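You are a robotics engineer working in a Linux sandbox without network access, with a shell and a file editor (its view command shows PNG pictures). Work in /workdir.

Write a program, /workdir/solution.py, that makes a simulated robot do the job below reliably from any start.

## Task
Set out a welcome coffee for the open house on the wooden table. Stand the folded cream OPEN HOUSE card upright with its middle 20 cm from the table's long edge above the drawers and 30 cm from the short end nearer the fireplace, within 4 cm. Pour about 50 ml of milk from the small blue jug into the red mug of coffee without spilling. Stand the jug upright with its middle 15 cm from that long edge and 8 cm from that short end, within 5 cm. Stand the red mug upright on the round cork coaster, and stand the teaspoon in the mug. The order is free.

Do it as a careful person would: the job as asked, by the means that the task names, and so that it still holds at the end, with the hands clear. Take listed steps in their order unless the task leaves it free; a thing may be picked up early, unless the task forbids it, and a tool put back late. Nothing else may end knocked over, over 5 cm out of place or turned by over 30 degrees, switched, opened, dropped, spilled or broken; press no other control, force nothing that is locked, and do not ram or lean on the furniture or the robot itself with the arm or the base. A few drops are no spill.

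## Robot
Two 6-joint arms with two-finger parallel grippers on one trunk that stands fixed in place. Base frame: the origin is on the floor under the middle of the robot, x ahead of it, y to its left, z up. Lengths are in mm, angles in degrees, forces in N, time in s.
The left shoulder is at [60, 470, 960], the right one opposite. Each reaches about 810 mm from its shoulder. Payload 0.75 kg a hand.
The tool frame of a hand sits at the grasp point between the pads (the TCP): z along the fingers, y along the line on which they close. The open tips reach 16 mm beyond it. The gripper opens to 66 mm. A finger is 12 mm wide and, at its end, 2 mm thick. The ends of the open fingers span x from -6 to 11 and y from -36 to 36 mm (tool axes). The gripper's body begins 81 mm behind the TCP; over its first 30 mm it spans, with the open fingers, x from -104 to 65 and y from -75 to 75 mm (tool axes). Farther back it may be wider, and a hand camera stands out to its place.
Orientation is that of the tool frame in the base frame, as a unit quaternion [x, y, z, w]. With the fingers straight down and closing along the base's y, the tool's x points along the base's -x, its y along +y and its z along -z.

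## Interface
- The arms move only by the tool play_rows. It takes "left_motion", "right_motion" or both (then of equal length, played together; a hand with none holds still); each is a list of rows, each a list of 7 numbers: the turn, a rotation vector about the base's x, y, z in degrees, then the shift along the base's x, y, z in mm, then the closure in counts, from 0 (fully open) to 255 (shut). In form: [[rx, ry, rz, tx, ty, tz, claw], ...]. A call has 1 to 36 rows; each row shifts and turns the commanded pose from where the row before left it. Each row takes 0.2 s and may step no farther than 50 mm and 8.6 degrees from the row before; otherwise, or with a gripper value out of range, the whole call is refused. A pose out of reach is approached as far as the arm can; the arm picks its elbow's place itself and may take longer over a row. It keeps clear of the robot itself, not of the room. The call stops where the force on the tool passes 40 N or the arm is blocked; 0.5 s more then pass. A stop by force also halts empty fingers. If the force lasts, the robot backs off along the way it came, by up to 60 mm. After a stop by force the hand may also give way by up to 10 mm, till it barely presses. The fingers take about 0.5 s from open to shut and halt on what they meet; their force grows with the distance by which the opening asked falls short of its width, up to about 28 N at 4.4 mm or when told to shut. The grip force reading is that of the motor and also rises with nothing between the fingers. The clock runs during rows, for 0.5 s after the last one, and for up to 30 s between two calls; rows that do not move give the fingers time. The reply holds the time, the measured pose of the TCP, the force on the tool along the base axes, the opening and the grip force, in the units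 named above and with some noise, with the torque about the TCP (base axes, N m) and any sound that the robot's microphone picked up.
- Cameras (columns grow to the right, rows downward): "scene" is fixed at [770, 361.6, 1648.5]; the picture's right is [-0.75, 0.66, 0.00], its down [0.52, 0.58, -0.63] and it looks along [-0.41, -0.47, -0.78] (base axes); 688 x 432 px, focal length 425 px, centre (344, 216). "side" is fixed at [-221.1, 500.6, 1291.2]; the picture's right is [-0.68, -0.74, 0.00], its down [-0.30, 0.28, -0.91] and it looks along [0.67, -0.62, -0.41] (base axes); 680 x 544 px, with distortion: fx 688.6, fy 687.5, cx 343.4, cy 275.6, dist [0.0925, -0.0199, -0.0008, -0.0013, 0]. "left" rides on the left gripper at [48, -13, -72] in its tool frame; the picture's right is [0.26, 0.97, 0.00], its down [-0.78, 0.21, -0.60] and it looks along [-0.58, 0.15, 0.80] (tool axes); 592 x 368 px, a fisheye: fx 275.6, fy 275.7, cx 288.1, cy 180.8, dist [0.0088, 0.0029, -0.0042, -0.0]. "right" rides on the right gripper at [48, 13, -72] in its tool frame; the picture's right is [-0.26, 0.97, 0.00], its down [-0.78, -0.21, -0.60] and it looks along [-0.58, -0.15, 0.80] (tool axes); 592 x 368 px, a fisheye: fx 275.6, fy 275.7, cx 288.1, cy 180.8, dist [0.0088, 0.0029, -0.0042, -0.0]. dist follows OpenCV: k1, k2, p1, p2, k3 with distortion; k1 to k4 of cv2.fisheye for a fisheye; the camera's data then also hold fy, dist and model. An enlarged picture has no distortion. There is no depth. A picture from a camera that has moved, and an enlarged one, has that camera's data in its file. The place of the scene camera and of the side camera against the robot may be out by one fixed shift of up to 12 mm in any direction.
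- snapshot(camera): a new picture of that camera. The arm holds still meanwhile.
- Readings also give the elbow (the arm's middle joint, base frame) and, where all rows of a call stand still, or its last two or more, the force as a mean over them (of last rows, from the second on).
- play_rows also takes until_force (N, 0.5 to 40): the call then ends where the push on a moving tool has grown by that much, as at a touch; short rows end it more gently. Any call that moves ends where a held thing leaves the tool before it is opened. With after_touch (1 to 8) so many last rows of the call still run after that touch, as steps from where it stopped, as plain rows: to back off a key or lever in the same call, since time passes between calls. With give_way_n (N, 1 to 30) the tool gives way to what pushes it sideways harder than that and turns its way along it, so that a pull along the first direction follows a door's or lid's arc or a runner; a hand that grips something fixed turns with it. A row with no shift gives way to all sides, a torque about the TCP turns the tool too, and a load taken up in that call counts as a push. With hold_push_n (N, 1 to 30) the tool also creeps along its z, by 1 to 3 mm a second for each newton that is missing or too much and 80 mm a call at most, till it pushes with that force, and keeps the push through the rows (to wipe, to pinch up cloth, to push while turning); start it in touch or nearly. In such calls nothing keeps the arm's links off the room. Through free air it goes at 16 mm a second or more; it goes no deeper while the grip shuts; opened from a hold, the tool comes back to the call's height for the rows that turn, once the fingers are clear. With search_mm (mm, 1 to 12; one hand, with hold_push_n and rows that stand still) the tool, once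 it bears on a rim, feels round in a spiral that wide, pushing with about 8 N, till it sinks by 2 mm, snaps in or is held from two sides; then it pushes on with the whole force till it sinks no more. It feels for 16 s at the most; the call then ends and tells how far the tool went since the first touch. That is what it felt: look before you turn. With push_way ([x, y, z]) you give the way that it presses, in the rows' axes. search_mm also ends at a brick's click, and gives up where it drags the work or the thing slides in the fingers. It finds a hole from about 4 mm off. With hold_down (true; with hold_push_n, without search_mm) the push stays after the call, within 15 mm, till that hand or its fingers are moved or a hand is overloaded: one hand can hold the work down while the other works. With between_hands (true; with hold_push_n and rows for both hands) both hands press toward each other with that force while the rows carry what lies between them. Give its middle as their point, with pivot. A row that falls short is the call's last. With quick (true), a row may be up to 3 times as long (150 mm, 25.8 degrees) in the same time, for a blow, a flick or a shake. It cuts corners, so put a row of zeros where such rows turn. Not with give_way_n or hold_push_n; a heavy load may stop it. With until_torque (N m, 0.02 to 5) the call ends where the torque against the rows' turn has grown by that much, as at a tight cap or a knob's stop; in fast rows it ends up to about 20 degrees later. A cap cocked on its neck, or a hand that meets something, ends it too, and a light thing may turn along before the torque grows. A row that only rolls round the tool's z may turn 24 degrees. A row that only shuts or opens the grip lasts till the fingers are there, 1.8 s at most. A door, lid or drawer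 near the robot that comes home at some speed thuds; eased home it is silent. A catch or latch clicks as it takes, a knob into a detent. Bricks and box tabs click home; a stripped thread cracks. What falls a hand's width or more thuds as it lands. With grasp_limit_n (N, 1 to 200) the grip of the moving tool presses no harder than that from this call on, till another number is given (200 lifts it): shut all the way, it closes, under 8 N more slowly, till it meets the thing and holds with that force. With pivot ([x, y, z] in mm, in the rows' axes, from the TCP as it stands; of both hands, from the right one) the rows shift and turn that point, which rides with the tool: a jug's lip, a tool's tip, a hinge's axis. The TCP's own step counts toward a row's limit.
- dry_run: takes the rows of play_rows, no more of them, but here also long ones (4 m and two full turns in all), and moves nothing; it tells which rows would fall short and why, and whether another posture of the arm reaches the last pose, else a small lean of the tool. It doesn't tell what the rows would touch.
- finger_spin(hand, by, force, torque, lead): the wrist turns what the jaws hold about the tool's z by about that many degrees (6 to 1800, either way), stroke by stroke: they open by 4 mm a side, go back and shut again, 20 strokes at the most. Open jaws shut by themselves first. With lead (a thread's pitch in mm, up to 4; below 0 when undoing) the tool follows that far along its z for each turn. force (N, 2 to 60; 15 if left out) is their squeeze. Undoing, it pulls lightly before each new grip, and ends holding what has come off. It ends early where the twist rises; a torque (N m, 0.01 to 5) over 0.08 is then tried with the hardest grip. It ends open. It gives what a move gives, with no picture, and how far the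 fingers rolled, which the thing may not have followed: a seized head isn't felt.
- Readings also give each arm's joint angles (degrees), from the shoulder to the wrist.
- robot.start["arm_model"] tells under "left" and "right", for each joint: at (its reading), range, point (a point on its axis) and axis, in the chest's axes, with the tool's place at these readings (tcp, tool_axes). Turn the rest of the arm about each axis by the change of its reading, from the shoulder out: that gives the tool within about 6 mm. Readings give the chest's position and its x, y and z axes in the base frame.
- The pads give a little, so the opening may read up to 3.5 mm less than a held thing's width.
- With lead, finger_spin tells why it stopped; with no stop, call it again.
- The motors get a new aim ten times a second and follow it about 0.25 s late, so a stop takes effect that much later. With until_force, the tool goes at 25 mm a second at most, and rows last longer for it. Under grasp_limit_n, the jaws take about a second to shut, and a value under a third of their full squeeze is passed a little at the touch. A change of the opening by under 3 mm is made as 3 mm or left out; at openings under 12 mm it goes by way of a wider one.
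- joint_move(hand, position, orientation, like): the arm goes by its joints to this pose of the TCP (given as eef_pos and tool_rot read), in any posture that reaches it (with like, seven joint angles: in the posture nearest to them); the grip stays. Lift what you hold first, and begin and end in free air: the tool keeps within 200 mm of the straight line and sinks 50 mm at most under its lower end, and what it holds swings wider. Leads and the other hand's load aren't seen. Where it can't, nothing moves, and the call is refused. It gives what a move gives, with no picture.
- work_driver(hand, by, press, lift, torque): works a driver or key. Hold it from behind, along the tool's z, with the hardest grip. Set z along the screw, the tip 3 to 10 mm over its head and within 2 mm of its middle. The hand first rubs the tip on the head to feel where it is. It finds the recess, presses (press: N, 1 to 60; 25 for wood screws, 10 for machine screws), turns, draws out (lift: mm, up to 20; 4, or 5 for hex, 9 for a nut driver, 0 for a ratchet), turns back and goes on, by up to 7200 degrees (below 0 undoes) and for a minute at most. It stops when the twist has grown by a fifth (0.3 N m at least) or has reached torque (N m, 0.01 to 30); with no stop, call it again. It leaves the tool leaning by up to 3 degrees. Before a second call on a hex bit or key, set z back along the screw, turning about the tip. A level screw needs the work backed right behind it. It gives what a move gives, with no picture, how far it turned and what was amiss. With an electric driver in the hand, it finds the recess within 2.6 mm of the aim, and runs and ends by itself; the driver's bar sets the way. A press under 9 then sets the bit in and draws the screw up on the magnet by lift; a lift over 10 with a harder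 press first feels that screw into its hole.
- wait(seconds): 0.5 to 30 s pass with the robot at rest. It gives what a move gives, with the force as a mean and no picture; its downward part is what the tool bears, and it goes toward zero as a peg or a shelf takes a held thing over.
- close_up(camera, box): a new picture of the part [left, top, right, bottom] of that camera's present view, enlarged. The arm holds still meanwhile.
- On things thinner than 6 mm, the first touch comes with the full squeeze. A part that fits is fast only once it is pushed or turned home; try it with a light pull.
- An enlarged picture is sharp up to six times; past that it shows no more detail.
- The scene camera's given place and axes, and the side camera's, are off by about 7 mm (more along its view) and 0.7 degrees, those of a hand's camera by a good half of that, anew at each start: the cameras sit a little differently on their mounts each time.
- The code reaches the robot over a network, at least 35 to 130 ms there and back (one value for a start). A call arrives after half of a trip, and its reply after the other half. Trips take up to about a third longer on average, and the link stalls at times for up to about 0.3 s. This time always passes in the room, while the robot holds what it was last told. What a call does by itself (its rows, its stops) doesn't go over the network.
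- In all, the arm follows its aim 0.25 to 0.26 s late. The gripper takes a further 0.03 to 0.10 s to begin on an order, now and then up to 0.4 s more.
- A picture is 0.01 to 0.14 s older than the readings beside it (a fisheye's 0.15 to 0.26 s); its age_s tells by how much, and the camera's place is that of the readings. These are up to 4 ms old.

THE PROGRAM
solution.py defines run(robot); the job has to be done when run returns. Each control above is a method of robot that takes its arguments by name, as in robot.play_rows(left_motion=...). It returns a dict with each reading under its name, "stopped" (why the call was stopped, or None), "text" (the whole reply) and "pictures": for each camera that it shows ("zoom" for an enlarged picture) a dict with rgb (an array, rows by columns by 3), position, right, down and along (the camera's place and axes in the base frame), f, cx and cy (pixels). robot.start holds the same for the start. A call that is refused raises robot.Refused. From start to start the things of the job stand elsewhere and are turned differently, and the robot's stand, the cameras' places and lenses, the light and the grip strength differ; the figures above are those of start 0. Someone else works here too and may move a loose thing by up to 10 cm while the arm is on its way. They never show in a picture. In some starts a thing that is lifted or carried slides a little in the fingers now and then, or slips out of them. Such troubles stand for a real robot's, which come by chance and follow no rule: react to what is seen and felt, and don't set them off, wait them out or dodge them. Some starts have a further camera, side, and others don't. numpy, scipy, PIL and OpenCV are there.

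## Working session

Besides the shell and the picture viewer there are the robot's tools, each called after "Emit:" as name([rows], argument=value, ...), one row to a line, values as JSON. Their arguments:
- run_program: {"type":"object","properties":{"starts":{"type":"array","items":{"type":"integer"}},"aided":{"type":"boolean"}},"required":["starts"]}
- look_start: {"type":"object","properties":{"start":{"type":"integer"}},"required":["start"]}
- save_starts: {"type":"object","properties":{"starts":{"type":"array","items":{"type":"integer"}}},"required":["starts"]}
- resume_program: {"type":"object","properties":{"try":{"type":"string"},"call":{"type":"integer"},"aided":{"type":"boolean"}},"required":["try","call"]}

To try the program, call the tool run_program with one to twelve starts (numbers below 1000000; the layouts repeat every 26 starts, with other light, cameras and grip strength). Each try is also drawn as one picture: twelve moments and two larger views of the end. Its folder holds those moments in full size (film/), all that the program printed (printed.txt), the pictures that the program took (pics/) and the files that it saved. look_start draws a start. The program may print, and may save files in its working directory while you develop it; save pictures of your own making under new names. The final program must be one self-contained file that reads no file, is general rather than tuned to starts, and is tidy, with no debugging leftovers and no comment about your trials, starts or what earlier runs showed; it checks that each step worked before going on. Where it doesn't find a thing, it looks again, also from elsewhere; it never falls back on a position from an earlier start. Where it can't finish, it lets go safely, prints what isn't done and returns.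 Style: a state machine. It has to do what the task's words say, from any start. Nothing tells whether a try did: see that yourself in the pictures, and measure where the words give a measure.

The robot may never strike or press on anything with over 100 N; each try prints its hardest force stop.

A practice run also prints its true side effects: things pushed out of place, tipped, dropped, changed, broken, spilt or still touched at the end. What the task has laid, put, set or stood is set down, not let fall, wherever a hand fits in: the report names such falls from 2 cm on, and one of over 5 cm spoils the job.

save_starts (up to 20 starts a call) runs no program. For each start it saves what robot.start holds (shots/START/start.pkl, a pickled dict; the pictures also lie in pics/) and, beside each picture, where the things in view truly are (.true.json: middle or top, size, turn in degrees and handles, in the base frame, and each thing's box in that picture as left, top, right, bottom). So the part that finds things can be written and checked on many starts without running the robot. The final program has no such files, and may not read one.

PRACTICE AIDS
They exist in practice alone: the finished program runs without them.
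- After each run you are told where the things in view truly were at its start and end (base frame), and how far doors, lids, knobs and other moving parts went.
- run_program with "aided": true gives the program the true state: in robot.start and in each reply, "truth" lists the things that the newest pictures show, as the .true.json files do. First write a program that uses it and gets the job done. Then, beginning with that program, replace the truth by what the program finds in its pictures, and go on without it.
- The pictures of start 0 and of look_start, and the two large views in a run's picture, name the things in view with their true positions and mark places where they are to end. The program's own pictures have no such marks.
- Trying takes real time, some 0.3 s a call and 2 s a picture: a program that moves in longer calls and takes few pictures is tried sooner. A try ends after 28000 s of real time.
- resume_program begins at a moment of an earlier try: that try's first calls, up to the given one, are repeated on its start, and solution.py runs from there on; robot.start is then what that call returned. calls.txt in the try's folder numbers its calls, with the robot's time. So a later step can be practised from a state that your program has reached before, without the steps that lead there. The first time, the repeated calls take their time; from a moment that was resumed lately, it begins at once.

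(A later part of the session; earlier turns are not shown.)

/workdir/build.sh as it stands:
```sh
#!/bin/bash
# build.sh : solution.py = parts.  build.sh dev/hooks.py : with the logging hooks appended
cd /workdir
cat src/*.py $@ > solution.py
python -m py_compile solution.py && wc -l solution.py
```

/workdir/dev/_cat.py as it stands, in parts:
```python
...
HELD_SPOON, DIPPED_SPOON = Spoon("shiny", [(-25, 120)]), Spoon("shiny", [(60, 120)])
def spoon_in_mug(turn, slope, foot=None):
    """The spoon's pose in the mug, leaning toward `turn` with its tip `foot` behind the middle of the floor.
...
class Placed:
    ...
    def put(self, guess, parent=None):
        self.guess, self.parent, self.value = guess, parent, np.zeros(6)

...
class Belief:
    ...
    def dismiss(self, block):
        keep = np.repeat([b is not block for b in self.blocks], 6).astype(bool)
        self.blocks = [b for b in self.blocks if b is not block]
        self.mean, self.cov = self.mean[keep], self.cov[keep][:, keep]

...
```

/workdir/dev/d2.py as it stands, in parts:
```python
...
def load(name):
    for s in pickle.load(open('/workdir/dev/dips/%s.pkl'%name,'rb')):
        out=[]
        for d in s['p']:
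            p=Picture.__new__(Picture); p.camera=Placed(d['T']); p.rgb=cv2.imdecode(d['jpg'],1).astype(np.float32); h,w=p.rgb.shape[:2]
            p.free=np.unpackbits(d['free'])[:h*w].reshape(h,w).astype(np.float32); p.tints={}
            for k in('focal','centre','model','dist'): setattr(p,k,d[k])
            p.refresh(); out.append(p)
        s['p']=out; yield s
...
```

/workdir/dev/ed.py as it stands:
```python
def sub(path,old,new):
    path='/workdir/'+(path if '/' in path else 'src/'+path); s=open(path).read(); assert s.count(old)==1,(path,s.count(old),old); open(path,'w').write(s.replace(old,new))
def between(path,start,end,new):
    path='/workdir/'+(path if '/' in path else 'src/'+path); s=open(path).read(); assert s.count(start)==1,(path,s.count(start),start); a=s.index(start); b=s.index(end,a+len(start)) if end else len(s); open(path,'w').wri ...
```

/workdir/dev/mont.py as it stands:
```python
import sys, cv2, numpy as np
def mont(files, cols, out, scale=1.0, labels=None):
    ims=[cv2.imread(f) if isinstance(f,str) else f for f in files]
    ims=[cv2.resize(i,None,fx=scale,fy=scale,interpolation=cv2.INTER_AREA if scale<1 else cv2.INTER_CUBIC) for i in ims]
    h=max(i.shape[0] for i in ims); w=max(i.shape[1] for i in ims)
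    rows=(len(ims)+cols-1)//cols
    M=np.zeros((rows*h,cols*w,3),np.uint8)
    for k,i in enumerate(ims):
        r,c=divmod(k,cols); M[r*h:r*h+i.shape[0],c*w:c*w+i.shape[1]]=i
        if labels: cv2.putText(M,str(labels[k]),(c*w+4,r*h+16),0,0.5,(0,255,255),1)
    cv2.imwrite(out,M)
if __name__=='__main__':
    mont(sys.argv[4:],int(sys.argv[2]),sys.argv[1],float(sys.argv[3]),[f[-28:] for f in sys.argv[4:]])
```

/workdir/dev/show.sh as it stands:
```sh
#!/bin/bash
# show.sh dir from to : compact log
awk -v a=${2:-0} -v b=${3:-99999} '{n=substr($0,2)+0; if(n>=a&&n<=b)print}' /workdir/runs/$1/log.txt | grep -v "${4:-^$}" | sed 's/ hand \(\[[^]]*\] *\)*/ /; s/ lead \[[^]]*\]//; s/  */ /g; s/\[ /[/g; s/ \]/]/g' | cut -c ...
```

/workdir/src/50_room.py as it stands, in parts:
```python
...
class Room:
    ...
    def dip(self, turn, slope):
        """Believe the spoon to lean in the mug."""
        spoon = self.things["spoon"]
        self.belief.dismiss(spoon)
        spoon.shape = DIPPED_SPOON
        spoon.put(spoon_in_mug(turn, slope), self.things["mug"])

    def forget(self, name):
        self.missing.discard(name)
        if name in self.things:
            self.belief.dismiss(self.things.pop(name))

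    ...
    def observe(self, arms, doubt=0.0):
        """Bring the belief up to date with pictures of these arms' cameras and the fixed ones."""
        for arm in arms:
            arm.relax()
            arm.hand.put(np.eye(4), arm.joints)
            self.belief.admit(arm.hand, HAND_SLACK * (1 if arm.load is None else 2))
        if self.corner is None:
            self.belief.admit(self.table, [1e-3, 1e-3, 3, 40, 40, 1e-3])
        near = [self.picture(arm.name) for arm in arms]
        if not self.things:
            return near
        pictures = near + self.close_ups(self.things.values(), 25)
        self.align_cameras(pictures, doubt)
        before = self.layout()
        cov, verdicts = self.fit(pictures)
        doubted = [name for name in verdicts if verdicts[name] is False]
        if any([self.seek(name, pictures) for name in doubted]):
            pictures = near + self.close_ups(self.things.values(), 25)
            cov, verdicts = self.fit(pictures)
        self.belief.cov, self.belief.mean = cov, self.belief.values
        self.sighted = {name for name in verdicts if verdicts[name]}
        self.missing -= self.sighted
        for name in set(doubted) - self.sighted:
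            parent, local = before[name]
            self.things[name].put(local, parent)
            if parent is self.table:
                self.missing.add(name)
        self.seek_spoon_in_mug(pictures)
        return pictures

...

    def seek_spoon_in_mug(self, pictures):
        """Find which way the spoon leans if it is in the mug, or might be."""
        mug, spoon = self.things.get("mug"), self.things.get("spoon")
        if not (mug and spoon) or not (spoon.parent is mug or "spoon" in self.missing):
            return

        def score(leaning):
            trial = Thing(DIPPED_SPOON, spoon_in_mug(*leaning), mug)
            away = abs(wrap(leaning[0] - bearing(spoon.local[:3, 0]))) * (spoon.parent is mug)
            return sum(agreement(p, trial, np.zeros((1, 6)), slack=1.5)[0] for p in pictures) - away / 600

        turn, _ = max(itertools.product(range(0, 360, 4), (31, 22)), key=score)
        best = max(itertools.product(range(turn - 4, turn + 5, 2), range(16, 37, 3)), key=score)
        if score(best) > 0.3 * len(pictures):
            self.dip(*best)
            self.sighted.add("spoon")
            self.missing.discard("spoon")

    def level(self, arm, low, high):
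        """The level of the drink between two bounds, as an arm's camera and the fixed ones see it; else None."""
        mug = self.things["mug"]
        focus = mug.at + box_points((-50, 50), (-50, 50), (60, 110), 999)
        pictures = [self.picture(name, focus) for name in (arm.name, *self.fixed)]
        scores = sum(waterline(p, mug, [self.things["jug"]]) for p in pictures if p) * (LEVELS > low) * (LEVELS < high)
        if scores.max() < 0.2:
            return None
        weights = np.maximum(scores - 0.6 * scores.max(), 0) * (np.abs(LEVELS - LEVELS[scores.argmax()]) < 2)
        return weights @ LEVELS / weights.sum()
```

```bash
cd /workdir && export OMP_NUM_THREADS=1 && cat > /tmp/e4.py <<'EOF'
import sys; sys.path.insert(0,'/workdir/dev')
from ed import *
between('50_room.py','''    def dip(self, turn):''','''    def forget''','''    def dip(self, turn, slope=31):
        """Believe the spoon to lean in the mug."""
        spoon = self.things["spoon"]
        self.belief.dismiss(spoon)
        spoon.shape, self.spoon_turn = DIPPED_SPOON, turn
        spoon.put(spoon_in_mug(turn, slope), self.things["mug"])

''')
between('50_room.py','''    def seek_spoon_in_mug(self, pictures):''','''    def level(''','''    def seek_spoon_in_mug(self, pictures):
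        """See whether the spoon has stayed in the mug in which it was let go, and which way it leans."""
        swings, slopes = np.array(list(itertools.product(range(-60, 61, 3), range(22, 35, 3)))).T
        poses = self.things["mug"].T @ [spoon_in_mug(self.spoon_turn + swing, slope) for swing, slope in zip(swings, slopes)]
        scores = sum(handle_shows(picture, poses) for picture in pictures) - np.abs(swings) / 300 - np.abs(slopes - 31) / 60
        if scores.max() > 0.25:
            self.dip(self.spoon_turn + swings[scores.argmax()], slopes[scores.argmax()])
            self.missing.discard("spoon")

''')
sub('50_room.py','self.corner = self.free_area = self.leanings = self.evidence = None','self.corner = self.free_area = self.spoon_turn = None')
sub('50_room.py','''        self.seek_spoon_in_mug(pictures)
''','''        if self.spoon_turn is not None and "spoon" in self.missing and "mug" in self.sighted:
            self.seek_spoon_in_mug(pictures)
''')
EOF
python /tmp/e4.py; sleep 400; cat /tmp/p3a.txt
```

```text
 0 | spo l 1.8 b130 | mug l 1.7 h20 ASIDE | car r 2.9 h19 lean34/16 ASIDE off161 | car l 2.2 h19 lean41/8 off11 | mug l 1.0 h23 | jug l 2.6 h23 side240 off0 t67
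 1 | spo l 0.8 b-30 | mug l 0.0 h23 | car l 2.3 h20 lean50/0 off0 | jug l 1.0 h23 side240 off0 t15
 2 | spo l 0.7 b-10 | mug l 1.5 h20 ASIDE | car l 1.3 h18 lean34/16 off0 | mug l 0.3 h23 | jug l 1.3 h23 side240 off0 t16
 3 | spo l 0.8 b30 | car l 0.8 h20 lean40/0 off0 | mug l 0.1 h23 | jug l 0.8 h23 side240 off0 t3
 4 | spo l 0.8 b-30 | car r 1.7 h20 lean40/0 off22 | mug l 0.0 h23 | jug l 1.4 h23 side220 off0 t5
 5 | spo l 0.8 b30 | mug l 0.1 h23 | car r 0.8 h20 lean28/0 ASIDE off149 | car l 2.3 h20 lean15/0 off0 | jug l 1.3 h23 side240 off0 t34
 6 | spo l 0.7 b10 | car l 0.4 h20 lean40/0 off0 | mug l 0.1 h23 | jug l 1.2 h23 side230 off0 t3
 7 | spo r 0.7 b20 | car r 0.0 h20 lean0/0 off0 | mug r 0.0 h23 | jug r 0.9 h23 side120 off0 t3
 8 | spo l 1.2 b-100 | mug l 0.3 h20 ASIDE | car l 0.8 h20 lean40/0 off0 | mug l 0.0 h23 | jug l 1.2 h23 side240 off0 t12
 9 | spo l 0.8 b30 | car l 0.9 h20 lean40/0 off0 | mug l 0.3 h23 | jug l 1.4 h23 side250 off0 t4
10 | spo l 1.0 b-60 | mug l 0.7 h20 ASIDE | car r 0.6 h20 lean28/0 ASIDE off149 | car l 1.0 h20 lean15/0 off0 | mug l 0.1 h23 | jug l 1.0 h23 side240 off0 t44
11 | spo r 0.7 b30 | car r 0.0 h20 lean0/0 off0 | mug r 0.0 h23 | jug r 0.9 h23 side130 off0 t2
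12 | spo l 0.8 b30 | car l 2.4 h20 lean30/8 off0 | mug l 0.4 h23 | jug l 1.4 h23 side250 off0 t11
13 | spo l 0.7 b10 | car l 1.4 h19 lean41/8 off0 | mug l 0.1 h23 | jug l 1.1 h23 side230 off0 t3
14 | spo l 1.0 b50 | mug l 0.7 h23 | car r 2.0 h20 lean41/8 ASIDE off145 | car l 1.6 h20 lean18/8 off0 | jug l 1.5 h23 side260 off0 t37
15 | spo l 0.5 b-0 | car l 1.2 h20 lean34/16 off0 | mug l 0.0 h23 | jug l 1.3 h23 side240 off0 t4
16 | spo l 1.2 b-100 | mug l 0.1 h20 ASIDE | car r 2.4 h20 lean51/8 ASIDE off110 | car l 1.4 h20 lean15/0 off0 | mug l 0.1 h23 | jug l 0.8 h23 side240 off0 t29
17 | spo l 0.7 b10 | car r 0.9 h20 lean28/0 ASIDE off149 | mug l 1.1 h20 ASIDE | car l 0.3 h20 lean40/0 off0 | mug l 0.2 h23 | jug l 1.3 h23 side240 off0 t29
18 | spo l 0.7 b-0 | car l 2.6 h20 lean44/16 off0 | mug l 0.1 h23 | jug l 1.0 h23 side240 off0 t9
19 | spo l 0.7 b-0 | car r 2.4 h20 lean51/8 ASIDE off149 | car l 0.5 h20 lean40/0 off0 | mug l 0.0 h23 | jug l 1.5 h23 side230 off0 t22
20 | spo l 0.7 b0 | car l 0.9 h20 lean28/0 off0 | mug l 0.1 h23 | jug l 0.7 h23 side240 off0 t3
21 | spo l 0.6 b-0 | car l 1.2 h20 lean51/8 off0 | mug l 0.3 h23 | jug l 1.4 h23 side250 off0 t4
22 | spo l 0.7 b-20 | mug l 0.3 h20 ASIDE | car l 1.7 h20 lean44/16 off0 | mug l 0.0 h23 | jug l 1.3 h23 side230 off0 t13
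23 | spo l 0.5 b0 | car l 0.6 h20 lean50/0 off0 | mug l 0.2 h23 | jug l 1.1 h23 side240 off0 t4
24 | spo l 1.1 b90 | mug l 1.2 h20 ASIDE | car l 1.2 h20 lean30/8 off0 | mug l 0.5 h23 | jug l 1.3 h23 side240 off0 t14
25 | spo l 1.1 b90 | mug l 0.2 h23 | car l 1.9 h19 lean18/8 off0 | jug l 1.2 h23 side240 off0 t17
```

```bash
cd /workdir && ./build.sh dev/hooks.py && python -m pyflakes solution.py 2>&1 | head
```

```text
2433 solution.py
python3.13: No module named pyflakes
```

Emit:
run_program(starts=[52,54,63,68,218,224], aided=true)

```text
start 52: the program ran to its end; ended at 1376 s after 1130 calls; force stops 0; side effects: none; picture: runs/022_start52/film.png
truly, at the start (base frame, mm): open house sign middle [566.0, -91.0, 788.0], turned 117.0 degrees; milk jug middle [381.0, 126.0, 810.0], turned 45.0 degrees; mug middle [454.0, 41.0, 807.0], turned 135.0 degrees; coaster top [523.0, 127.0, 766.0], turned 45.0 degrees; teaspoon middle [502.0, 233.0, 767.0], turned 135.0 degrees; coffee mug top [467.0, 28.0, 767.0], turned 135.0 degrees; coaster middle [523.0, 127.0, 763.0], turned 45.0 degrees
truly, at the end (base frame, mm): open house sign middle [606.0, 46.0, 788.0], turned 151.0 degrees; milk jug middle [351.0, 134.0, 810.0], turned 60.0 degrees; mug middle [544.0, 131.0, 813.0], turned 16.0 degrees; coaster top [524.0, 126.0, 766.0], turned 45.0 degrees; teaspoon middle [519.0, 130.0, 830.0], turned -31.0 degrees; coffee mug top [527.0, 126.0, 773.0], turned 16.0 degrees
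truly, parts that move: clipboard clip turns from -6 (shut) to 28 (open) degrees: -4.5 at the start, -4.5 to -4.5 on the way, -4.5 at the end; ink pad lid turns from 0 (shut) to 178 (open) degrees: 178 at the start, 178 to 178 on the way, 178 at the end; red zero key slides from 0 (shut) to 6 (open) mm: -0 at the start, -0 to -0 on the way, -0 at the end; count key slides from 0 (shut) to 6 (open) mm: -0 at the start, -0 to -0 on the way, -0 at the end; tens wheel turns from -10 (shut) to 334 (open) degrees: -0 at the start, -0 to -0 on the way, -0 at the end; ones wheel turns from -10 (shut) to 334 (open) degrees: -0 at the start, -0 to -0 on the way, -0 at the end; left number wheel turns from 0 (shut) to 360 (open) degrees: 0 at the start, 0 to 0 on the way, 0 at the end; left table drawer slides from 0 (shut) to 330 (open) mm: 0 at the start, 0 to 0 on the way, 0 at the end
carry: there is no way on for the jug
carry: there is no way on for the jug
carry: there is no way on for the jug
carry: there is no way on for the jug
carry: there is no way on for the jug
carry: there is no way on for the jug
carry: there is no way on for the jug
carry: there is no way on for the jug
carry: there is no way on for the jug
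carry: there is no way on for the jug
carry: there is no way on for the jug
carry: there is no way on for the jug
carry: there is no way on for the jug
carry: there is no way on for the jug
Not done: the jug has not poured and gone to its place (-0 ml of milk)

start 54: the program ran to its end; ended at 728 s after 544 calls; force stops 0; side effects: none; picture: runs/022_start54/film.png
truly, at the start (base frame, mm): open house sign middle [468.0, 35.0, 788.0], turned 46.0 degrees; milk jug middle [345.0, 232.0, 810.0], turned 45.0 degrees; mug middle [401.0, 114.0, 807.0], turned 52.0 degrees; coaster top [488.0, 233.0, 766.0], turned 45.0 degrees; teaspoon middle [467.0, 339.0, 767.0], turned 135.0 degrees; coffee mug top [390.0, 100.0, 767.0], turned 52.0 degrees; coaster middle [488.0, 233.0, 763.0], turned 45.0 degrees; sign-in sheet middle [639.0, 413.0, 763.0], its own corners [[464.0, 391.0, 763.0], [616.0, 238.0, 764.0], [814.0, 435.0, 764.0], [661.0, 588.0, 764.0]], 100% lying open; clipboard middle [650.0, 424.0, 769.0], turned 45.0 degrees; clipboard clip middle [740.0, 514.0, 775.0], turned to -4.5 degrees (shut -6.0, open 28.0)
truly, at the end (base frame, mm): open house sign middle [579.0, 152.0, 788.0], turned 0.0 degrees; milk jug middle [384.0, 265.0, 810.0], turned -105.0 degrees; mug middle [502.0, 244.0, 813.0], turned 45.0 degrees; coaster top [489.0, 232.0, 766.0], turned 45.0 degrees; teaspoon middle [504.0, 230.0, 832.0], turned -141.0 degrees; coffee mug top [489.0, 231.0, 773.0], turned 45.0 degrees
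truly, parts that move: clipboard clip turns from -6 (shut) to 28 (open) degrees: -4.5 at the start, -4.5 to -4.5 on the way, -4.5 at the end; left table drawer slides from 0 (shut) to 330 (open) mm: 0 at the start, 0 to 0 on the way, 0 at the end; ink pad lid turns from 0 (shut) to 178 (open) degrees: 178 at the start, 178 to 178 on the way, 178 at the end; red zero key slides from 0 (shut) to 6 (open) mm: -0 at the start, -0 to -0 on the way, -0 at the end; count key slides from 0 (shut) to 6 (open) mm: -0 at the start, -0 to -0 on the way, -0 at the end; tens wheel turns from -10 (shut) to 334 (open) degrees: -0 at the start, -0 to -0 on the way, -0 at the end
carry: the left arm was stopped: stopped in row 11 (left hand): the held thing left the tool; the commanded pose is now the measured one
The coffee is set out (50 ml of milk)

start 63: the program ran to its end; ended at 624 s after 502 calls; force stops 0; side effects: none; picture: runs/022_start63/film.png
truly, at the start (base frame, mm): open house sign middle [323.0, -362.0, 788.0], turned -177.0 degrees; milk jug middle [356.0, -56.0, 810.0], turned 14.0 degrees; mug middle [341.0, -188.0, 807.0], turned -107.0 degrees; coaster top [460.0, -180.0, 766.0], turned 0.0 degrees; teaspoon middle [520.0, -90.0, 767.0], turned 90.0 degrees; coffee mug top [346.0, -171.0, 767.0], turned -107.0 degrees; coaster middle [460.0, -180.0, 763.0], turned 0.0 degrees
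truly, at the end (base frame, mm): open house sign middle [471.0, -302.0, 788.0], turned -179.0 degrees; milk jug middle [406.0, -75.0, 810.0], turned 136.0 degrees; mug middle [457.0, -196.0, 813.0], turned -104.0 degrees; coaster top [460.0, -180.0, 766.0], turned 0.0 degrees; teaspoon middle [464.0, -191.0, 832.0], turned 104.0 degrees; coffee mug top [461.0, -179.0, 773.0], turned -104.0 degrees; red zero key middle [569.0, -559.0, 783.0], slid to -0.0 (shut 0.0, open 6.0); count key middle [569.0, -592.0, 783.0], slid to -0.0 (shut 0.0, open 6.0); tens wheel middle [611.0, -572.0, 792.0], turned to -0.0 degrees (shut -10.0, open 334.0); ones wheel middle [611.0, -587.0, 792.0], turned to -0.0 degrees (shut -10.0, open 334.0); visitor counter middle [592.0, -580.0, 785.0], turned 0.0 degrees; left number wheel middle [579.0, -681.0, 790.0], turned to 0.0 degrees (shut 0.0, open 360.0); pen middle [630.0, -495.0, 765.0], turned 4.0 degrees; visitor card middle [600.0, -390.0, 760.0], its own corners [[562.0, -327.0, 760.0], [562.0, -454.0, 760.0], [638.0, -454.0, 760.0], [638.0, -327.0, 760.0]], 100% lying open
truly, parts that move: red zero key slides from 0 (shut) to 6 (open) mm: -0 at the start, -0 to -0 on the way, -0 at the end; count key slides from 0 (shut) to 6 (open) mm: -0 at the start, -0 to -0 on the way, -0 at the end; tens wheel turns from -10 (shut) to 334 (open) degrees: -0 at the start, -0 to -0 on the way, -0 at the end; ones wheel turns from -10 (shut) to 334 (open) degrees: -0 at the start, -0 to -0 on the way, -0 at the end; left number wheel turns from 0 (shut) to 360 (open) degrees: 0 at the start, 0 to 0 on the way, 0 at the end; middle number wheel turns from 0 (shut) to 360 (open) degrees: 0 at the start, 0 to 0 on the way, 0 at the end; right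 number wheel turns from 0 (shut) to 360 (open) degrees: 0 at the start, 0 to 0 on the way, 0 at the end; left table drawer slides from 0 (shut) to 330 (open) mm: 0 at the start, 0 to 0 on the way, 0 at the end
The coffee is set out (50 ml of milk)

start 68: the program ran to its end; ended at 656 s after 516 calls; force stops 0; side effects: none; picture: runs/022_start68/film.png
truly, at the start (base frame, mm): open house sign middle [583.0, 20.0, 788.0], turned -111.0 degrees; milk jug middle [270.0, 182.0, 810.0], turned -149.0 degrees; mug middle [377.0, 69.0, 807.0], turned 127.0 degrees; coaster top [453.0, 198.0, 766.0], turned 45.0 degrees; teaspoon middle [431.0, 304.0, 767.0], turned 135.0 degrees; coffee mug top [388.0, 55.0, 767.0], turned 127.0 degrees; coaster middle [453.0, 198.0, 763.0], turned 45.0 degrees
truly, at the end (base frame, mm): open house sign middle [549.0, 94.0, 788.0], turned -111.0 degrees; milk jug middle [345.0, 234.0, 810.0], turned -149.0 degrees; mug middle [453.0, 215.0, 813.0], turned 91.0 degrees; coaster top [453.0, 197.0, 766.0], turned 45.0 degrees; teaspoon middle [467.0, 196.0, 832.0], turned 171.0 degrees; coffee mug top [454.0, 197.0, 773.0], turned 91.0 degrees
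truly, parts that move: clipboard clip turns from -6 (shut) to 28 (open) degrees: -4.5 at the start, -4.5 to -4.5 on the way, -4.5 at the end; left table drawer slides from 0 (shut) to 330 (open) mm: 0 at the start, 0 to 0 on the way, 0 at the end; red zero key slides from 0 (shut) to 6 (open) mm: -0 at the start, -0 to -0 on the way, -0 at the end; ink pad lid turns from 0 (shut) to 178 (open) degrees: 178 at the start, 178 to 178 on the way, 178 at the end; count key slides from 0 (shut) to 6 (open) mm: -0 at the start, -0 to -0 on the way, -0 at the end; key box lid turns from 0 (shut) to 110 (open) degrees: -0 at the start, -0 to -0 on the way, -0 at the end; left number wheel turns from 0 (shut) to 360 (open) degrees: 0 at the start, 0 to 0 on the way, 0 at the end; middle number wheel turns from 0 (shut) to 360 (open) degrees: 0 at the start, 0 to 0 on the way, 0 at the end
things are not where they were
The coffee is set out (49 ml of milk)

start 218: the program ran to its end; ended at 884 s after 707 calls; force stops 0; side effects: none; picture: runs/022_start218/film.png
truly, at the start (base frame, mm): open house sign middle [496.0, -23.0, 788.0], turned 44.0 degrees; milk jug middle [269.0, 182.0, 810.0], turned 132.0 degrees; mug middle [395.0, 64.0, 807.0], turned 83.0 degrees; coaster top [453.0, 198.0, 766.0], turned 45.0 degrees; teaspoon middle [431.0, 304.0, 767.0], turned 135.0 degrees; coffee mug top [392.0, 46.0, 767.0], turned 83.0 degrees; coaster middle [453.0, 198.0, 763.0], turned 45.0 degrees
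truly, at the end (base frame, mm): open house sign middle [533.0, 117.0, 788.0], turned 136.0 degrees; milk jug middle [350.0, 230.0, 810.0], turned -120.0 degrees; mug middle [463.0, 214.0, 813.0], turned 61.0 degrees; coaster top [453.0, 198.0, 766.0], turned 45.0 degrees; teaspoon middle [431.0, 304.0, 767.0], turned 135.0 degrees; coffee mug top [454.0, 198.0, 773.0], turned 61.0 degrees
truly, parts that move: left table drawer slides from 0 (shut) to 330 (open) mm: 0 at the start, 0 to 0 on the way, 0 at the end; clipboard clip turns from -6 (shut) to 28 (open) degrees: -4.5 at the start, -4.5 to -4.5 on the way, -4.5 at the end; red zero key slides from 0 (shut) to 6 (open) mm: -0 at the start, -0 to -0 on the way, -0 at the end; count key slides from 0 (shut) to 6 (open) mm: -0 at the start, -0 to -0 on the way, -0 at the end; tens wheel turns from -10 (shut) to 334 (open) degrees: -0 at the start, -0 to -0 on the way, -0 at the end; ones wheel turns from -10 (shut) to 334 (open) degrees: -0 at the start, -0 to -0 on the way, -0 at the end; ink pad lid turns from 0 (shut) to 178 (open) degrees: 178 at the start, 178 to 178 on the way, 178 at the end
things are not where they were
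things are not where they were
things are not where they were
things are not where they were
things are not where they were
things are not where they were
things are not where they were
Not done: the spoon does not stand in the mug (49 ml of milk)

start 224: the program ran to its end; ended at 792 s after 686 calls; force stops 0; side effects: none; picture: runs/022_start224/film.png
truly, at the start (base frame, mm): open house sign middle [583.0, 20.0, 788.0], turned -111.0 degrees; milk jug middle [270.0, 182.0, 810.0], turned -149.0 degrees; mug middle [377.0, 69.0, 807.0], turned 127.0 degrees; coaster top [453.0, 198.0, 766.0], turned 45.0 degrees; teaspoon middle [431.0, 304.0, 767.0], turned 135.0 degrees; coffee mug top [388.0, 55.0, 767.0], turned 127.0 degrees; coaster middle [453.0, 198.0, 763.0], turned 45.0 degrees; sign-in sheet middle [603.0, 377.0, 763.0], its own corners [[428.0, 355.0, 763.0], [581.0, 202.0, 764.0], [779.0, 399.0, 764.0], [626.0, 552.0, 764.0]], 100% lying open
truly, at the end (base frame, mm): open house sign middle [537.0, 120.0, 788.0], turned -59.0 degrees; milk jug middle [350.0, 230.0, 810.0], turned -119.0 degrees; mug middle [455.0, 215.0, 813.0], turned 90.0 degrees; coaster top [453.0, 198.0, 766.0], turned 45.0 degrees; teaspoon middle [464.0, 197.0, 830.0], turned 168.0 degrees; coffee mug top [455.0, 197.0, 773.0], turned 90.0 degrees
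truly, parts that move: left table drawer slides from 0 (shut) to 330 (open) mm: 0 at the start, 0 to 0 on the way, 0 at the end; clipboard clip turns from -6 (shut) to 28 (open) degrees: -4.5 at the start, -4.5 to -4.5 on the way, -4.5 at the end; red zero key slides from 0 (shut) to 6 (open) mm: -0 at the start, -0 to -0 on the way, -0 at the end; ink pad lid turns from 0 (shut) to 178 (open) degrees: 178 at the start, 178 to 178 on the way, 178 at the end; count key slides from 0 (shut) to 6 (open) mm: -0 at the start, -0 to -0 on the way, -0 at the end; key box lid turns from 0 (shut) to 110 (open) degrees: -0 at the start, -0 to -0 on the way, -0 at the end; left number wheel turns from 0 (shut) to 360 (open) degrees: 0 at the start, 0 to 0 on the way, 0 at the end; middle number wheel turns from 0 (shut) to 360 (open) degrees: 0 at the start, 0 to 0 on the way, 0 at the end
The coffee is set out (50 ml of milk)
```

```bash
cd /workdir && ls runs | tail -8 && dev/show.sh 022_start218 0 135 'go [0-9]' | cut -c1-190
```

```text
020_start63
020_start68
022_start218
022_start224
022_start52
022_start54
022_start63
022_start68
[0 0] == survey cpu 0
[6 10] fit car+:0.6/1.0,1.7/2.0 coa+:1.9/2.0 jug+:1.7/1.9,1.9/2.0 mug+:1.4/2.0,1.7/2.0,1.9/2.0
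[6 10] obs car(1 4 0) coa(2 3 -0) jug(3 4 0) mug(2 4 -0) missing {'spoon'}
[12 26] mount left True [-0.2 0.2 -0.2 1.6 4. -1.] [0.6 1. 1. 0.8 1. 0.9]
[17 32] fit car+:1.3/1.7,1.7/2.0 coa+:2.4/2.5 jug+:2.6/2.9,2.4/3.0 mug+:2.0/3.0,2.6/3.0,2.4/3.0
[17 32] obs l car(1 1 0) coa(1 1 0) jug(2 1 0) mug(2 2 -0) missing {'spoon'}
[22 38] fit car+:1.5/1.9,1.7/2.0 coa+:2.4/2.6 jug+:1.8/2.0,1.4/1.4 mug+:2.0/3.0,2.7/3.0,2.5/3.0
[22 38] obs l car(1 1 0) coa(1 1 0) jug(2 1 0) mug(1 1 0) missing {'spoon'}
[27 45] fit car+:1.2/1.5,1.7/2.0 coa+:2.6/2.8 jug+:1.2/1.4,0.9/1.0 mug+:1.9/2.7,2.0/2.4,2.4/3.0
[27 45] obs l car(2 1 0) coa(2 0 0) jug(3 1 0) mug(2 1 0) missing {'spoon'}
[32 54] fit car+:1.0/1.3,1.7/2.0 coa+:2.8/3.0 jug+:2.1/2.4,1.9/2.0 mug+:2.0/3.0,2.6/3.0,2.4/3.0
[32 54] obs l car(2 1 0) coa(2 0 0) jug(3 1 0) mug(2 1 0) missing {'spoon'}
[40 78] mount right True [0.2 0.1 0.1 3.4 -0.8 0.3] [1. 0.2 0.5 1. 0.2 0.9]
[45 83] fit car+:0.7/1.0,2.7/3.0 coa+:2.3/2.5 jug+:1.9/2.1,2.0/2.0 mug+:2.0/2.8,2.4/2.8,1.9/2.0
[45 83] obs r car(-0 -0 -0) coa(1 -1 -0) jug(1 -0 0) mug(1 0 0) missing {'spoon'}
[50 89] fit car+:1.6/2.0,1.7/2.0 coa+:2.4/3.0 jug+:1.9/2.2,1.9/2.0 mug+:2.0/3.0,2.5/3.0,2.7/3.0
[50 89] obs r car(-3 -3 -0) coa(-2 -3 -0) jug(-1 -2 -0) mug(-2 -2 -0) missing {'spoon'}
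[55 94] fit car+:1.5/2.0,1.7/2.0 coa+:2.3/2.6 jug+:2.6/2.9,2.9/3.0 mug+:2.0/3.0,2.7/3.0,2.7/3.0
[55 94] obs r car(-4 -3 -0) coa(-2 -3 -0) jug(-2 -2 -0) mug(-3 -2 -0) missing {'spoon'}
[61 105] fit car+:0.8/1.3,2.2/2.3 coa+:2.9/3.0 jug+:2.4/2.7,2.0/2.0 mug+:2.1/3.0,2.7/3.0,2.7/3.0
[61 105] obs r car(-3 -3 -0) coa(-2 -3 -0) jug(-1 -2 -0) mug(-2 -2 -0) missing {'spoon'}
[64 112] == inspect cpu 34
[66 112] fit car+:0.6/1.0,1.7/2.0 coa+:1.9/2.0 jug+:1.7/1.9,2.0/2.0 mug+:1.4/2.0,1.7/2.0,1.9/2.0 spo+:1.7/2.0,1.9/2.0
[66 112] obs car(-3 -3 -0) coa(-2 -3 -0) jug(-1 -2 0) mug(-2 -2 -0) spo(0 -3 -0) 
[66 112] == choose cpu 35
[66 112] == find_table cpu 35
[68 112] corner 1.37 at [190.6 187.] yaw 44.5 coaster at [191.6 177.1] 10 pictures 12 s
[68 112] == choose cpu 47
[68 112] errand spoon left aim lean 10 at [99.1 0. 16.1] leeway 28 move 60 0 s
[68 112] == approach spoon cpu 47
[69 152] fingers (23,) -> 22.9
[74 157] fit car!:0.7/1.7,1.8/2.0 coa+:1.5/1.6 jug+:1.3/1.5,1.0/1.0 mug+:1.6/2.4,1.7/2.0,1.9/2.0 spo+:0.4/0.7,2.0/2.1
[76 157] seek card False 1.46 -> 1.46 [0. 0. 0. 0. 0. 0.]
[76 157] obs l car(-3 -3 -0) coa(-1 -4 -0) jug(-1 -2 -0) mug(-2 -2 -0) spo(-1 -3 1) missing {'card'}
[76 157] == withdraw spoon cpu 50
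[81 164] fit car!:0.6/1.6,1.7/2.0 coa+:2.0/2.1 jug+:1.1/1.3,0.8/1.0 mug+:1.6/2.7,2.1/2.4,2.4/2.5 spo+:1.3/1.6,2.4/2.5
[83 164] seek card False 1.44 -> 1.44 [0. 0. 0. 0. 0. 0.]
[83 164] obs l car(-3 -3 -0) coa(-1 -3 -0) jug(-1 -2 -1) mug(-2 -2 -0) spo(1 -3 -0) missing {'card'}
[83 164] == inspect spoon cpu 53
[86 171] fit car+:0.6/1.0,1.7/2.0 coa+:1.9/2.0 jug+:1.7/1.9,2.0/2.0 mug+:1.3/2.0,1.7/2.0,1.9/2.0 spo+:1.8/2.0,1.9/2.0
[86 171] obs car(-3 -3 -0) coa(-1 -3 -0) jug(-1 -2 -0) mug(-2 -2 -0) spo(1 -3 -0) 
[86 171] == choose cpu 53
[86 171] errand spoon left aim lean 10 at [99.1 0. 16.1] leeway 28 move 60 0 s
[86 171] == approach spoon cpu 54
[87 173] fingers (23,) -> 22.9
[92 178] fit car!:0.7/1.7,1.7/2.0 coa+:1.5/1.6 jug+:1.3/1.5,0.8/1.0 mug+:1.5/2.4,1.7/2.0,1.9/2.0 spo+:0.5/0.7,2.0/2.1
[94 178] seek card False 1.46 -> 1.46 [0. 0. 0. 0. 0. 0.]
[94 178] obs l car(-3 -3 -0) coa(-1 -3 -0) jug(-1 -2 1) mug(-2 -2 -0) spo(-0 -3 0) missing {'card'}
[94 178] == withdraw spoon cpu 57
[99 186] fit car+:0.7/1.6,1.7/2.0 coa+:1.9/2.0 jug+:1.2/1.4,1.0/1.0 mug+:1.6/2.7,2.1/2.4,2.4/2.5 spo+:1.4/1.6,2.4/2.5
[99 186] obs l car(-3 -3 -0) coa(-1 -3 -0) jug(-1 -2 0) mug(-2 -2 -0) spo(1 -3 -0) 
[99 186] == inspect spoon cpu 58
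[102 190] fit car+:0.6/1.0,1.7/2.0 coa+:1.9/2.0 jug+:1.7/1.9,2.0/2.0 mug+:1.3/2.0,1.7/2.0,1.9/2.0 spo+:1.7/2.0,2.0/2.0
[102 190] obs car(-3 -3 -0) coa(-1 -3 -0) jug(-0 -2 -0) mug(-2 -2 -0) spo(1 -3 -0) 
[102 190] == choose cpu 58
[102 190] errand spoon left aim lean 10 at [99.1 0. 16.1] leeway 28 move 60 0 s
[102 190] == approach spoon cpu 58
[103 192] fingers (23,) -> 22.9
[108 196] fit car!:0.7/1.6,1.8/2.0 coa+:1.5/1.6 jug+:1.3/1.5,0.8/1.0 mug+:1.5/2.4,1.7/2.0,1.9/2.0 spo+:0.5/0.7,2.1/2.1
[110 196] seek card False 1.46 -> 1.46 [0. 0. 0. 0. 0. 0.]
[110 196] obs l car(-3 -3 -0) coa(-1 -3 -0) jug(-0 -1 -0) mug(-2 -2 -0) spo(-0 -3 0) missing {'card'}
[110 196] == withdraw spoon cpu 61
[115 203] fit car+:0.7/1.6,1.7/2.0 coa+:1.9/2.0 jug+:1.2/1.3,0.9/1.0 mug+:1.6/2.7,2.1/2.4,2.5/2.6 spo+:1.3/1.5,2.3/2.4
[115 203] obs l car(-3 -3 -0) coa(-1 -3 -0) jug(-1 -1 -0) mug(-2 -2 -0) spo(1 -3 -0) 
[115 203] == inspect spoon cpu 62
[118 208] fit car+:0.7/1.0,1.7/2.0 coa+:1.9/2.0 jug+:1.7/1.9,2.0/2.0 mug+:1.3/2.0,1.7/2.0,1.9/2.0 spo+:1.7/2.0,2.0/2.0
[118 208] obs car(-3 -3 -0) coa(-1 -3 -0) jug(-0 -1 -0) mug(-2 -2 -0) spo(1 -3 -0) 
[118 208] == choose cpu 62
[118 208] errand spoon left aim lean 10 at [99.1 0. 16.1] leeway 28 move 60 0 s
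[118 208] == approach spoon cpu 62
[119 210] fingers (23,) -> 22.9
[124 214] fit car!:0.7/1.7,1.8/2.0 coa+:1.5/1.6 jug+:1.3/1.5,1.0/1.0 mug+:1.5/2.4,1.7/2.0,1.9/2.0 spo+:0.6/0.7,2.0/2.0
[126 214] seek card False 1.46 -> 1.46 [0. 0. 0. 0. 0. 0.]
[126 214] obs l car(-3 -3 -0) coa(-0 -3 -0) jug(-0 -1 0) mug(-2 -2 -0) spo(-0 -3 0) missing {'card'}
[126 214] == withdraw spoon cpu 64
[131 220] fit car+:0.7/1.6,1.7/2.0 coa+:2.0/2.0 jug+:1.1/1.3,1.0/1.0 mug+:1.6/2.7,2.0/2.4,2.4/2.5 spo+:1.3/1.5,2.3/2.6
[131 220] obs l car(-3 -3 -0) coa(-1 -3 -0) jug(-0 -1 -0) mug(-2 -2 -0) spo(1 -3 -0) 
[131 220] == inspect spoon cpu 65
[134 225] fit car+:0.6/1.0,1.7/2.0 coa+:1.9/2.0 jug+:1.7/1.9,1.9/2.0 mug+:1.3/2.0,1.7/2.0,1.9/2.0 spo+:1.7/2.0,1.9/2.0
[134 225] obs car(-3 -3 -0) coa(-1 -3 -0) jug(-0 -1 -0) mug(-2 -2 -0) spo(1 -3 -0) 
[134 225] == choose cpu 65
[134 225] errand spoon left aim lean 10 at [99.1 0. 16.1] leeway 28 move 60 0 s
[134 225] == approach spoon cpu 66
[135 227] fingers (23,) -> 22.9
```

```bash
cd /workdir && grep -E "errand|TROUBLE|REPLY|END|corner" runs/022_start52/log.txt | cut -c1-170 | head -40
```

```text
[ 76   165]   corner 1.55 at [267.3 120.5] yaw 44.4 coaster at [190.8 178.5] 10 pictures 12 s
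[ 76   165]   errand spoon left aim hand lean 0 at [89.9  0.  16. ] leeway 12 move 26 0 s
[148   291]   errand mug left aside_aim hand lean 15 at [ 27.3 -25.4  88.6] leeway 17 move 437 12 s
[234   405]   errand card right aside_aim hand lean 34 at [-4.7  4.3 48.9] leeway 10 move 63 41 s
[301   507]   errand card left aim hand lean 41 at [ 7.8 -2.  48.1] leeway 13 move 82 20 s
[372   603]   errand mug left aim hand lean 15 at [25.  27.3 90.3] leeway 22 move 0 3 s
[443   689]   errand jug left aim hand lean 10 at [ 19.  -21.4  89.2] leeway 23 move 24 3 s
[487   736] TROUBLE there is no way on for the jug
[493   739] TROUBLE there is no way on for the jug
[543   788]   errand jug left aim hand lean 10 at [ 19.  -21.4  89.2] leeway 31 move 24 3 s
[581   830] TROUBLE there is no way on for the jug
[587   833] TROUBLE there is no way on for the jug
[636   883]   errand jug left aim hand lean 10 at [ 19.  -21.4  89.2] leeway 30 move 24 4 s
[686   936] TROUBLE there is no way on for the jug
[692   939] TROUBLE there is no way on for the jug
[738   981]   errand jug left aim hand lean 10 at [ 19.  -21.4  89.2] leeway 31 move 24 4 s
[784  1030] TROUBLE there is no way on for the jug
[790  1033] TROUBLE there is no way on for the jug
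[835  1076]   errand jug left aim hand lean 10 at [ 19.  -21.4  89.2] leeway 31 move 24 4 s
[880  1126] TROUBLE there is no way on for the jug
[886  1129] TROUBLE there is no way on for the jug
[935  1178]   errand jug left aim hand lean 10 at [ 19.  -21.4  89.2] leeway 31 move 24 3 s
[980  1229] TROUBLE there is no way on for the jug
[986  1232] TROUBLE there is no way on for the jug
[1033  1280]   errand jug left aim hand lean 10 at [ 19.  -21.4  89.2] leeway 31 move 24 5 s
[1076  1327] TROUBLE there is no way on for the jug
[1082  1330] TROUBLE there is no way on for the jug
[1130  1376] END poured -0.1 card[192.7 292.1] coaster[191.5 178.3] jug[55.8 55.5] mug[192.9 180. ] spoon[194.6 190.4]
```

```bash
cd /workdir && dev/show.sh 022_start52 440 546 'fit' | cut -c1-200; python dev/mont.py m1.png 1 0.8 runs/022_start218/v076.jpg runs/022_start218/v086.jpg
```

```text
[440 685] obs l car(3 0 -1) coa(4 1 -0) jug(4 2 -1) mug(5 0 -1) 
[440 685] == inspect mug cpu 153
[443 689] obs car(3 0 -1) coa(4 1 -0) jug(4 2 -1) mug(5 0 -1) 
[443 689] == choose cpu 153
[443 689] errand jug left aim lean 10 at [19. -21.4 89.2] leeway 23 move 24 3 s
[443 689] == post_lookout jug cpu 157
[448 700] obs r car(3 0 -1) coa(4 1 -0) jug(4 2 -1) mug(5 0 -1) 
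[451 700] level 61.19 in 35.0..80.0 61.5:0.39 61.0:0.86 77.5:0.06 tilt 0.0
[451 700] == approach jug cpu 158
[452 703] fingers (26,) -> 25.5
[457 708] obs l car(3 0 -1) coa(4 1 -0) jug(4 2 -1) mug(5 0 -1) 
[467 721] go 10 calls, off [0.1 0.1 0.2 -0.6 1. 1.6]
[471 722] obs l car(3 0 -1) coa(4 1 -0) jug(4 2 -1) mug(5 0 -1) 
[473 726] go 2 calls, off [0.1 -0. -0.4 -0.8 -0.3 0.2]
[477 727] obs l car(3 0 -1) coa(4 1 -0) jug(4 2 -1) mug(5 0 -1) 
[477 727] == grasp jug cpu 160
[478 729] fingers (0, 200) -> 4.8
[478 729] == lift jug cpu 160
[481 734] go 3 calls, off [0.1 0.2 0.2 0.3 0.2 0.8]
[487 736] obs lr car(3 0 -1) coa(5 1 -0) mug(5 0 -1) HELD jug slid [4.1 0.6 -0.1 0.7 -5.2 -2.1] lean 4.3 low 22.2 w 4.8 
[487 736] == carry jug cpu 161
[487 736] TROUBLE there is no way on for the jug
[487 736] == recover jug cpu 161
[493 739] obs lr car(3 0 -1) coa(4 1 -0) mug(5 0 -1) HELD jug slid [0.1 0. 0. 0. -0.1 -0.2] lean 4.3 low 22.6 w 4.8 
[493 739] == carry jug cpu 162
[493 739] TROUBLE there is no way on for the jug
[493 739] == recover jug cpu 162
[499 742] obs lr car(3 0 -1) coa(4 1 -0) mug(5 1 -1) HELD jug slid [-0.1 0. 0.1 0. 0.1 0.2] lean 4.2 low 23.1 w 4.8 
[499 742] == carry jug cpu 163
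[501 747] go 2 calls, off [0. 0.1 0.1 0.1 0.3 -0.]
[507 749] obs lr car(3 1 -1) coa(4 1 -0) mug(5 1 -1) HELD jug slid [0. 0.2 -0.1 0.2 -0.1 0.1] lean 2.1 low 21.8 w 4.8 
[509 752] go 2 calls, off [-0.1 -0.2 0.1 -0.5 -0.1 -0.5]
[515 754] obs lr car(3 1 -1) coa(5 1 -0) mug(5 1 -1) HELD jug slid [0.2 -0.1 0.2 -0. -0.2 0.1] lean 0.2 low 19.3 w 4.8 
[515 754] == lower jug cpu 164
[524 766] go 9 calls, off [0.2 0.2 -0.4 -1. 0.4 -0.9]
[526 769] go 2 calls, off [-0.1 0.1 -0.2 -0.1 0.2 0.9]
[527 771] go 1 calls, off [0.2 0.1 0.1 -0.5 1.1 2.]
[533 773] obs lr car(3 1 -1) coa(5 1 -0) mug(5 1 -1) HELD jug slid [0. 0.2 0.5 0.5 -0.3 0.3] lean 0.6 low -0.1 w 4.6 
[533 773] == release jug cpu 165
[534 775] fingers (26, 200) -> 25.6
[534 775] == withdraw jug cpu 165
[535 778] go 1 calls, off [-0.6 -0.5 0. 1.7 0.2 6.1]
[539 779] obs l car(3 1 -1) coa(5 1 -0) jug(5 3 -1) mug(5 1 -1) 
[539 779] == inspect jug cpu 166
[543 788] obs car(3 1 -1) coa(5 1 -0) jug(5 2 -1) mug(5 1 -1) 
[543 788] == choose cpu 166
[543 788] errand jug left aim lean 10 at [19. -21.4 89.2] leeway 31 move 24 3 s
[543 788] == post_lookout jug cpu 170
```

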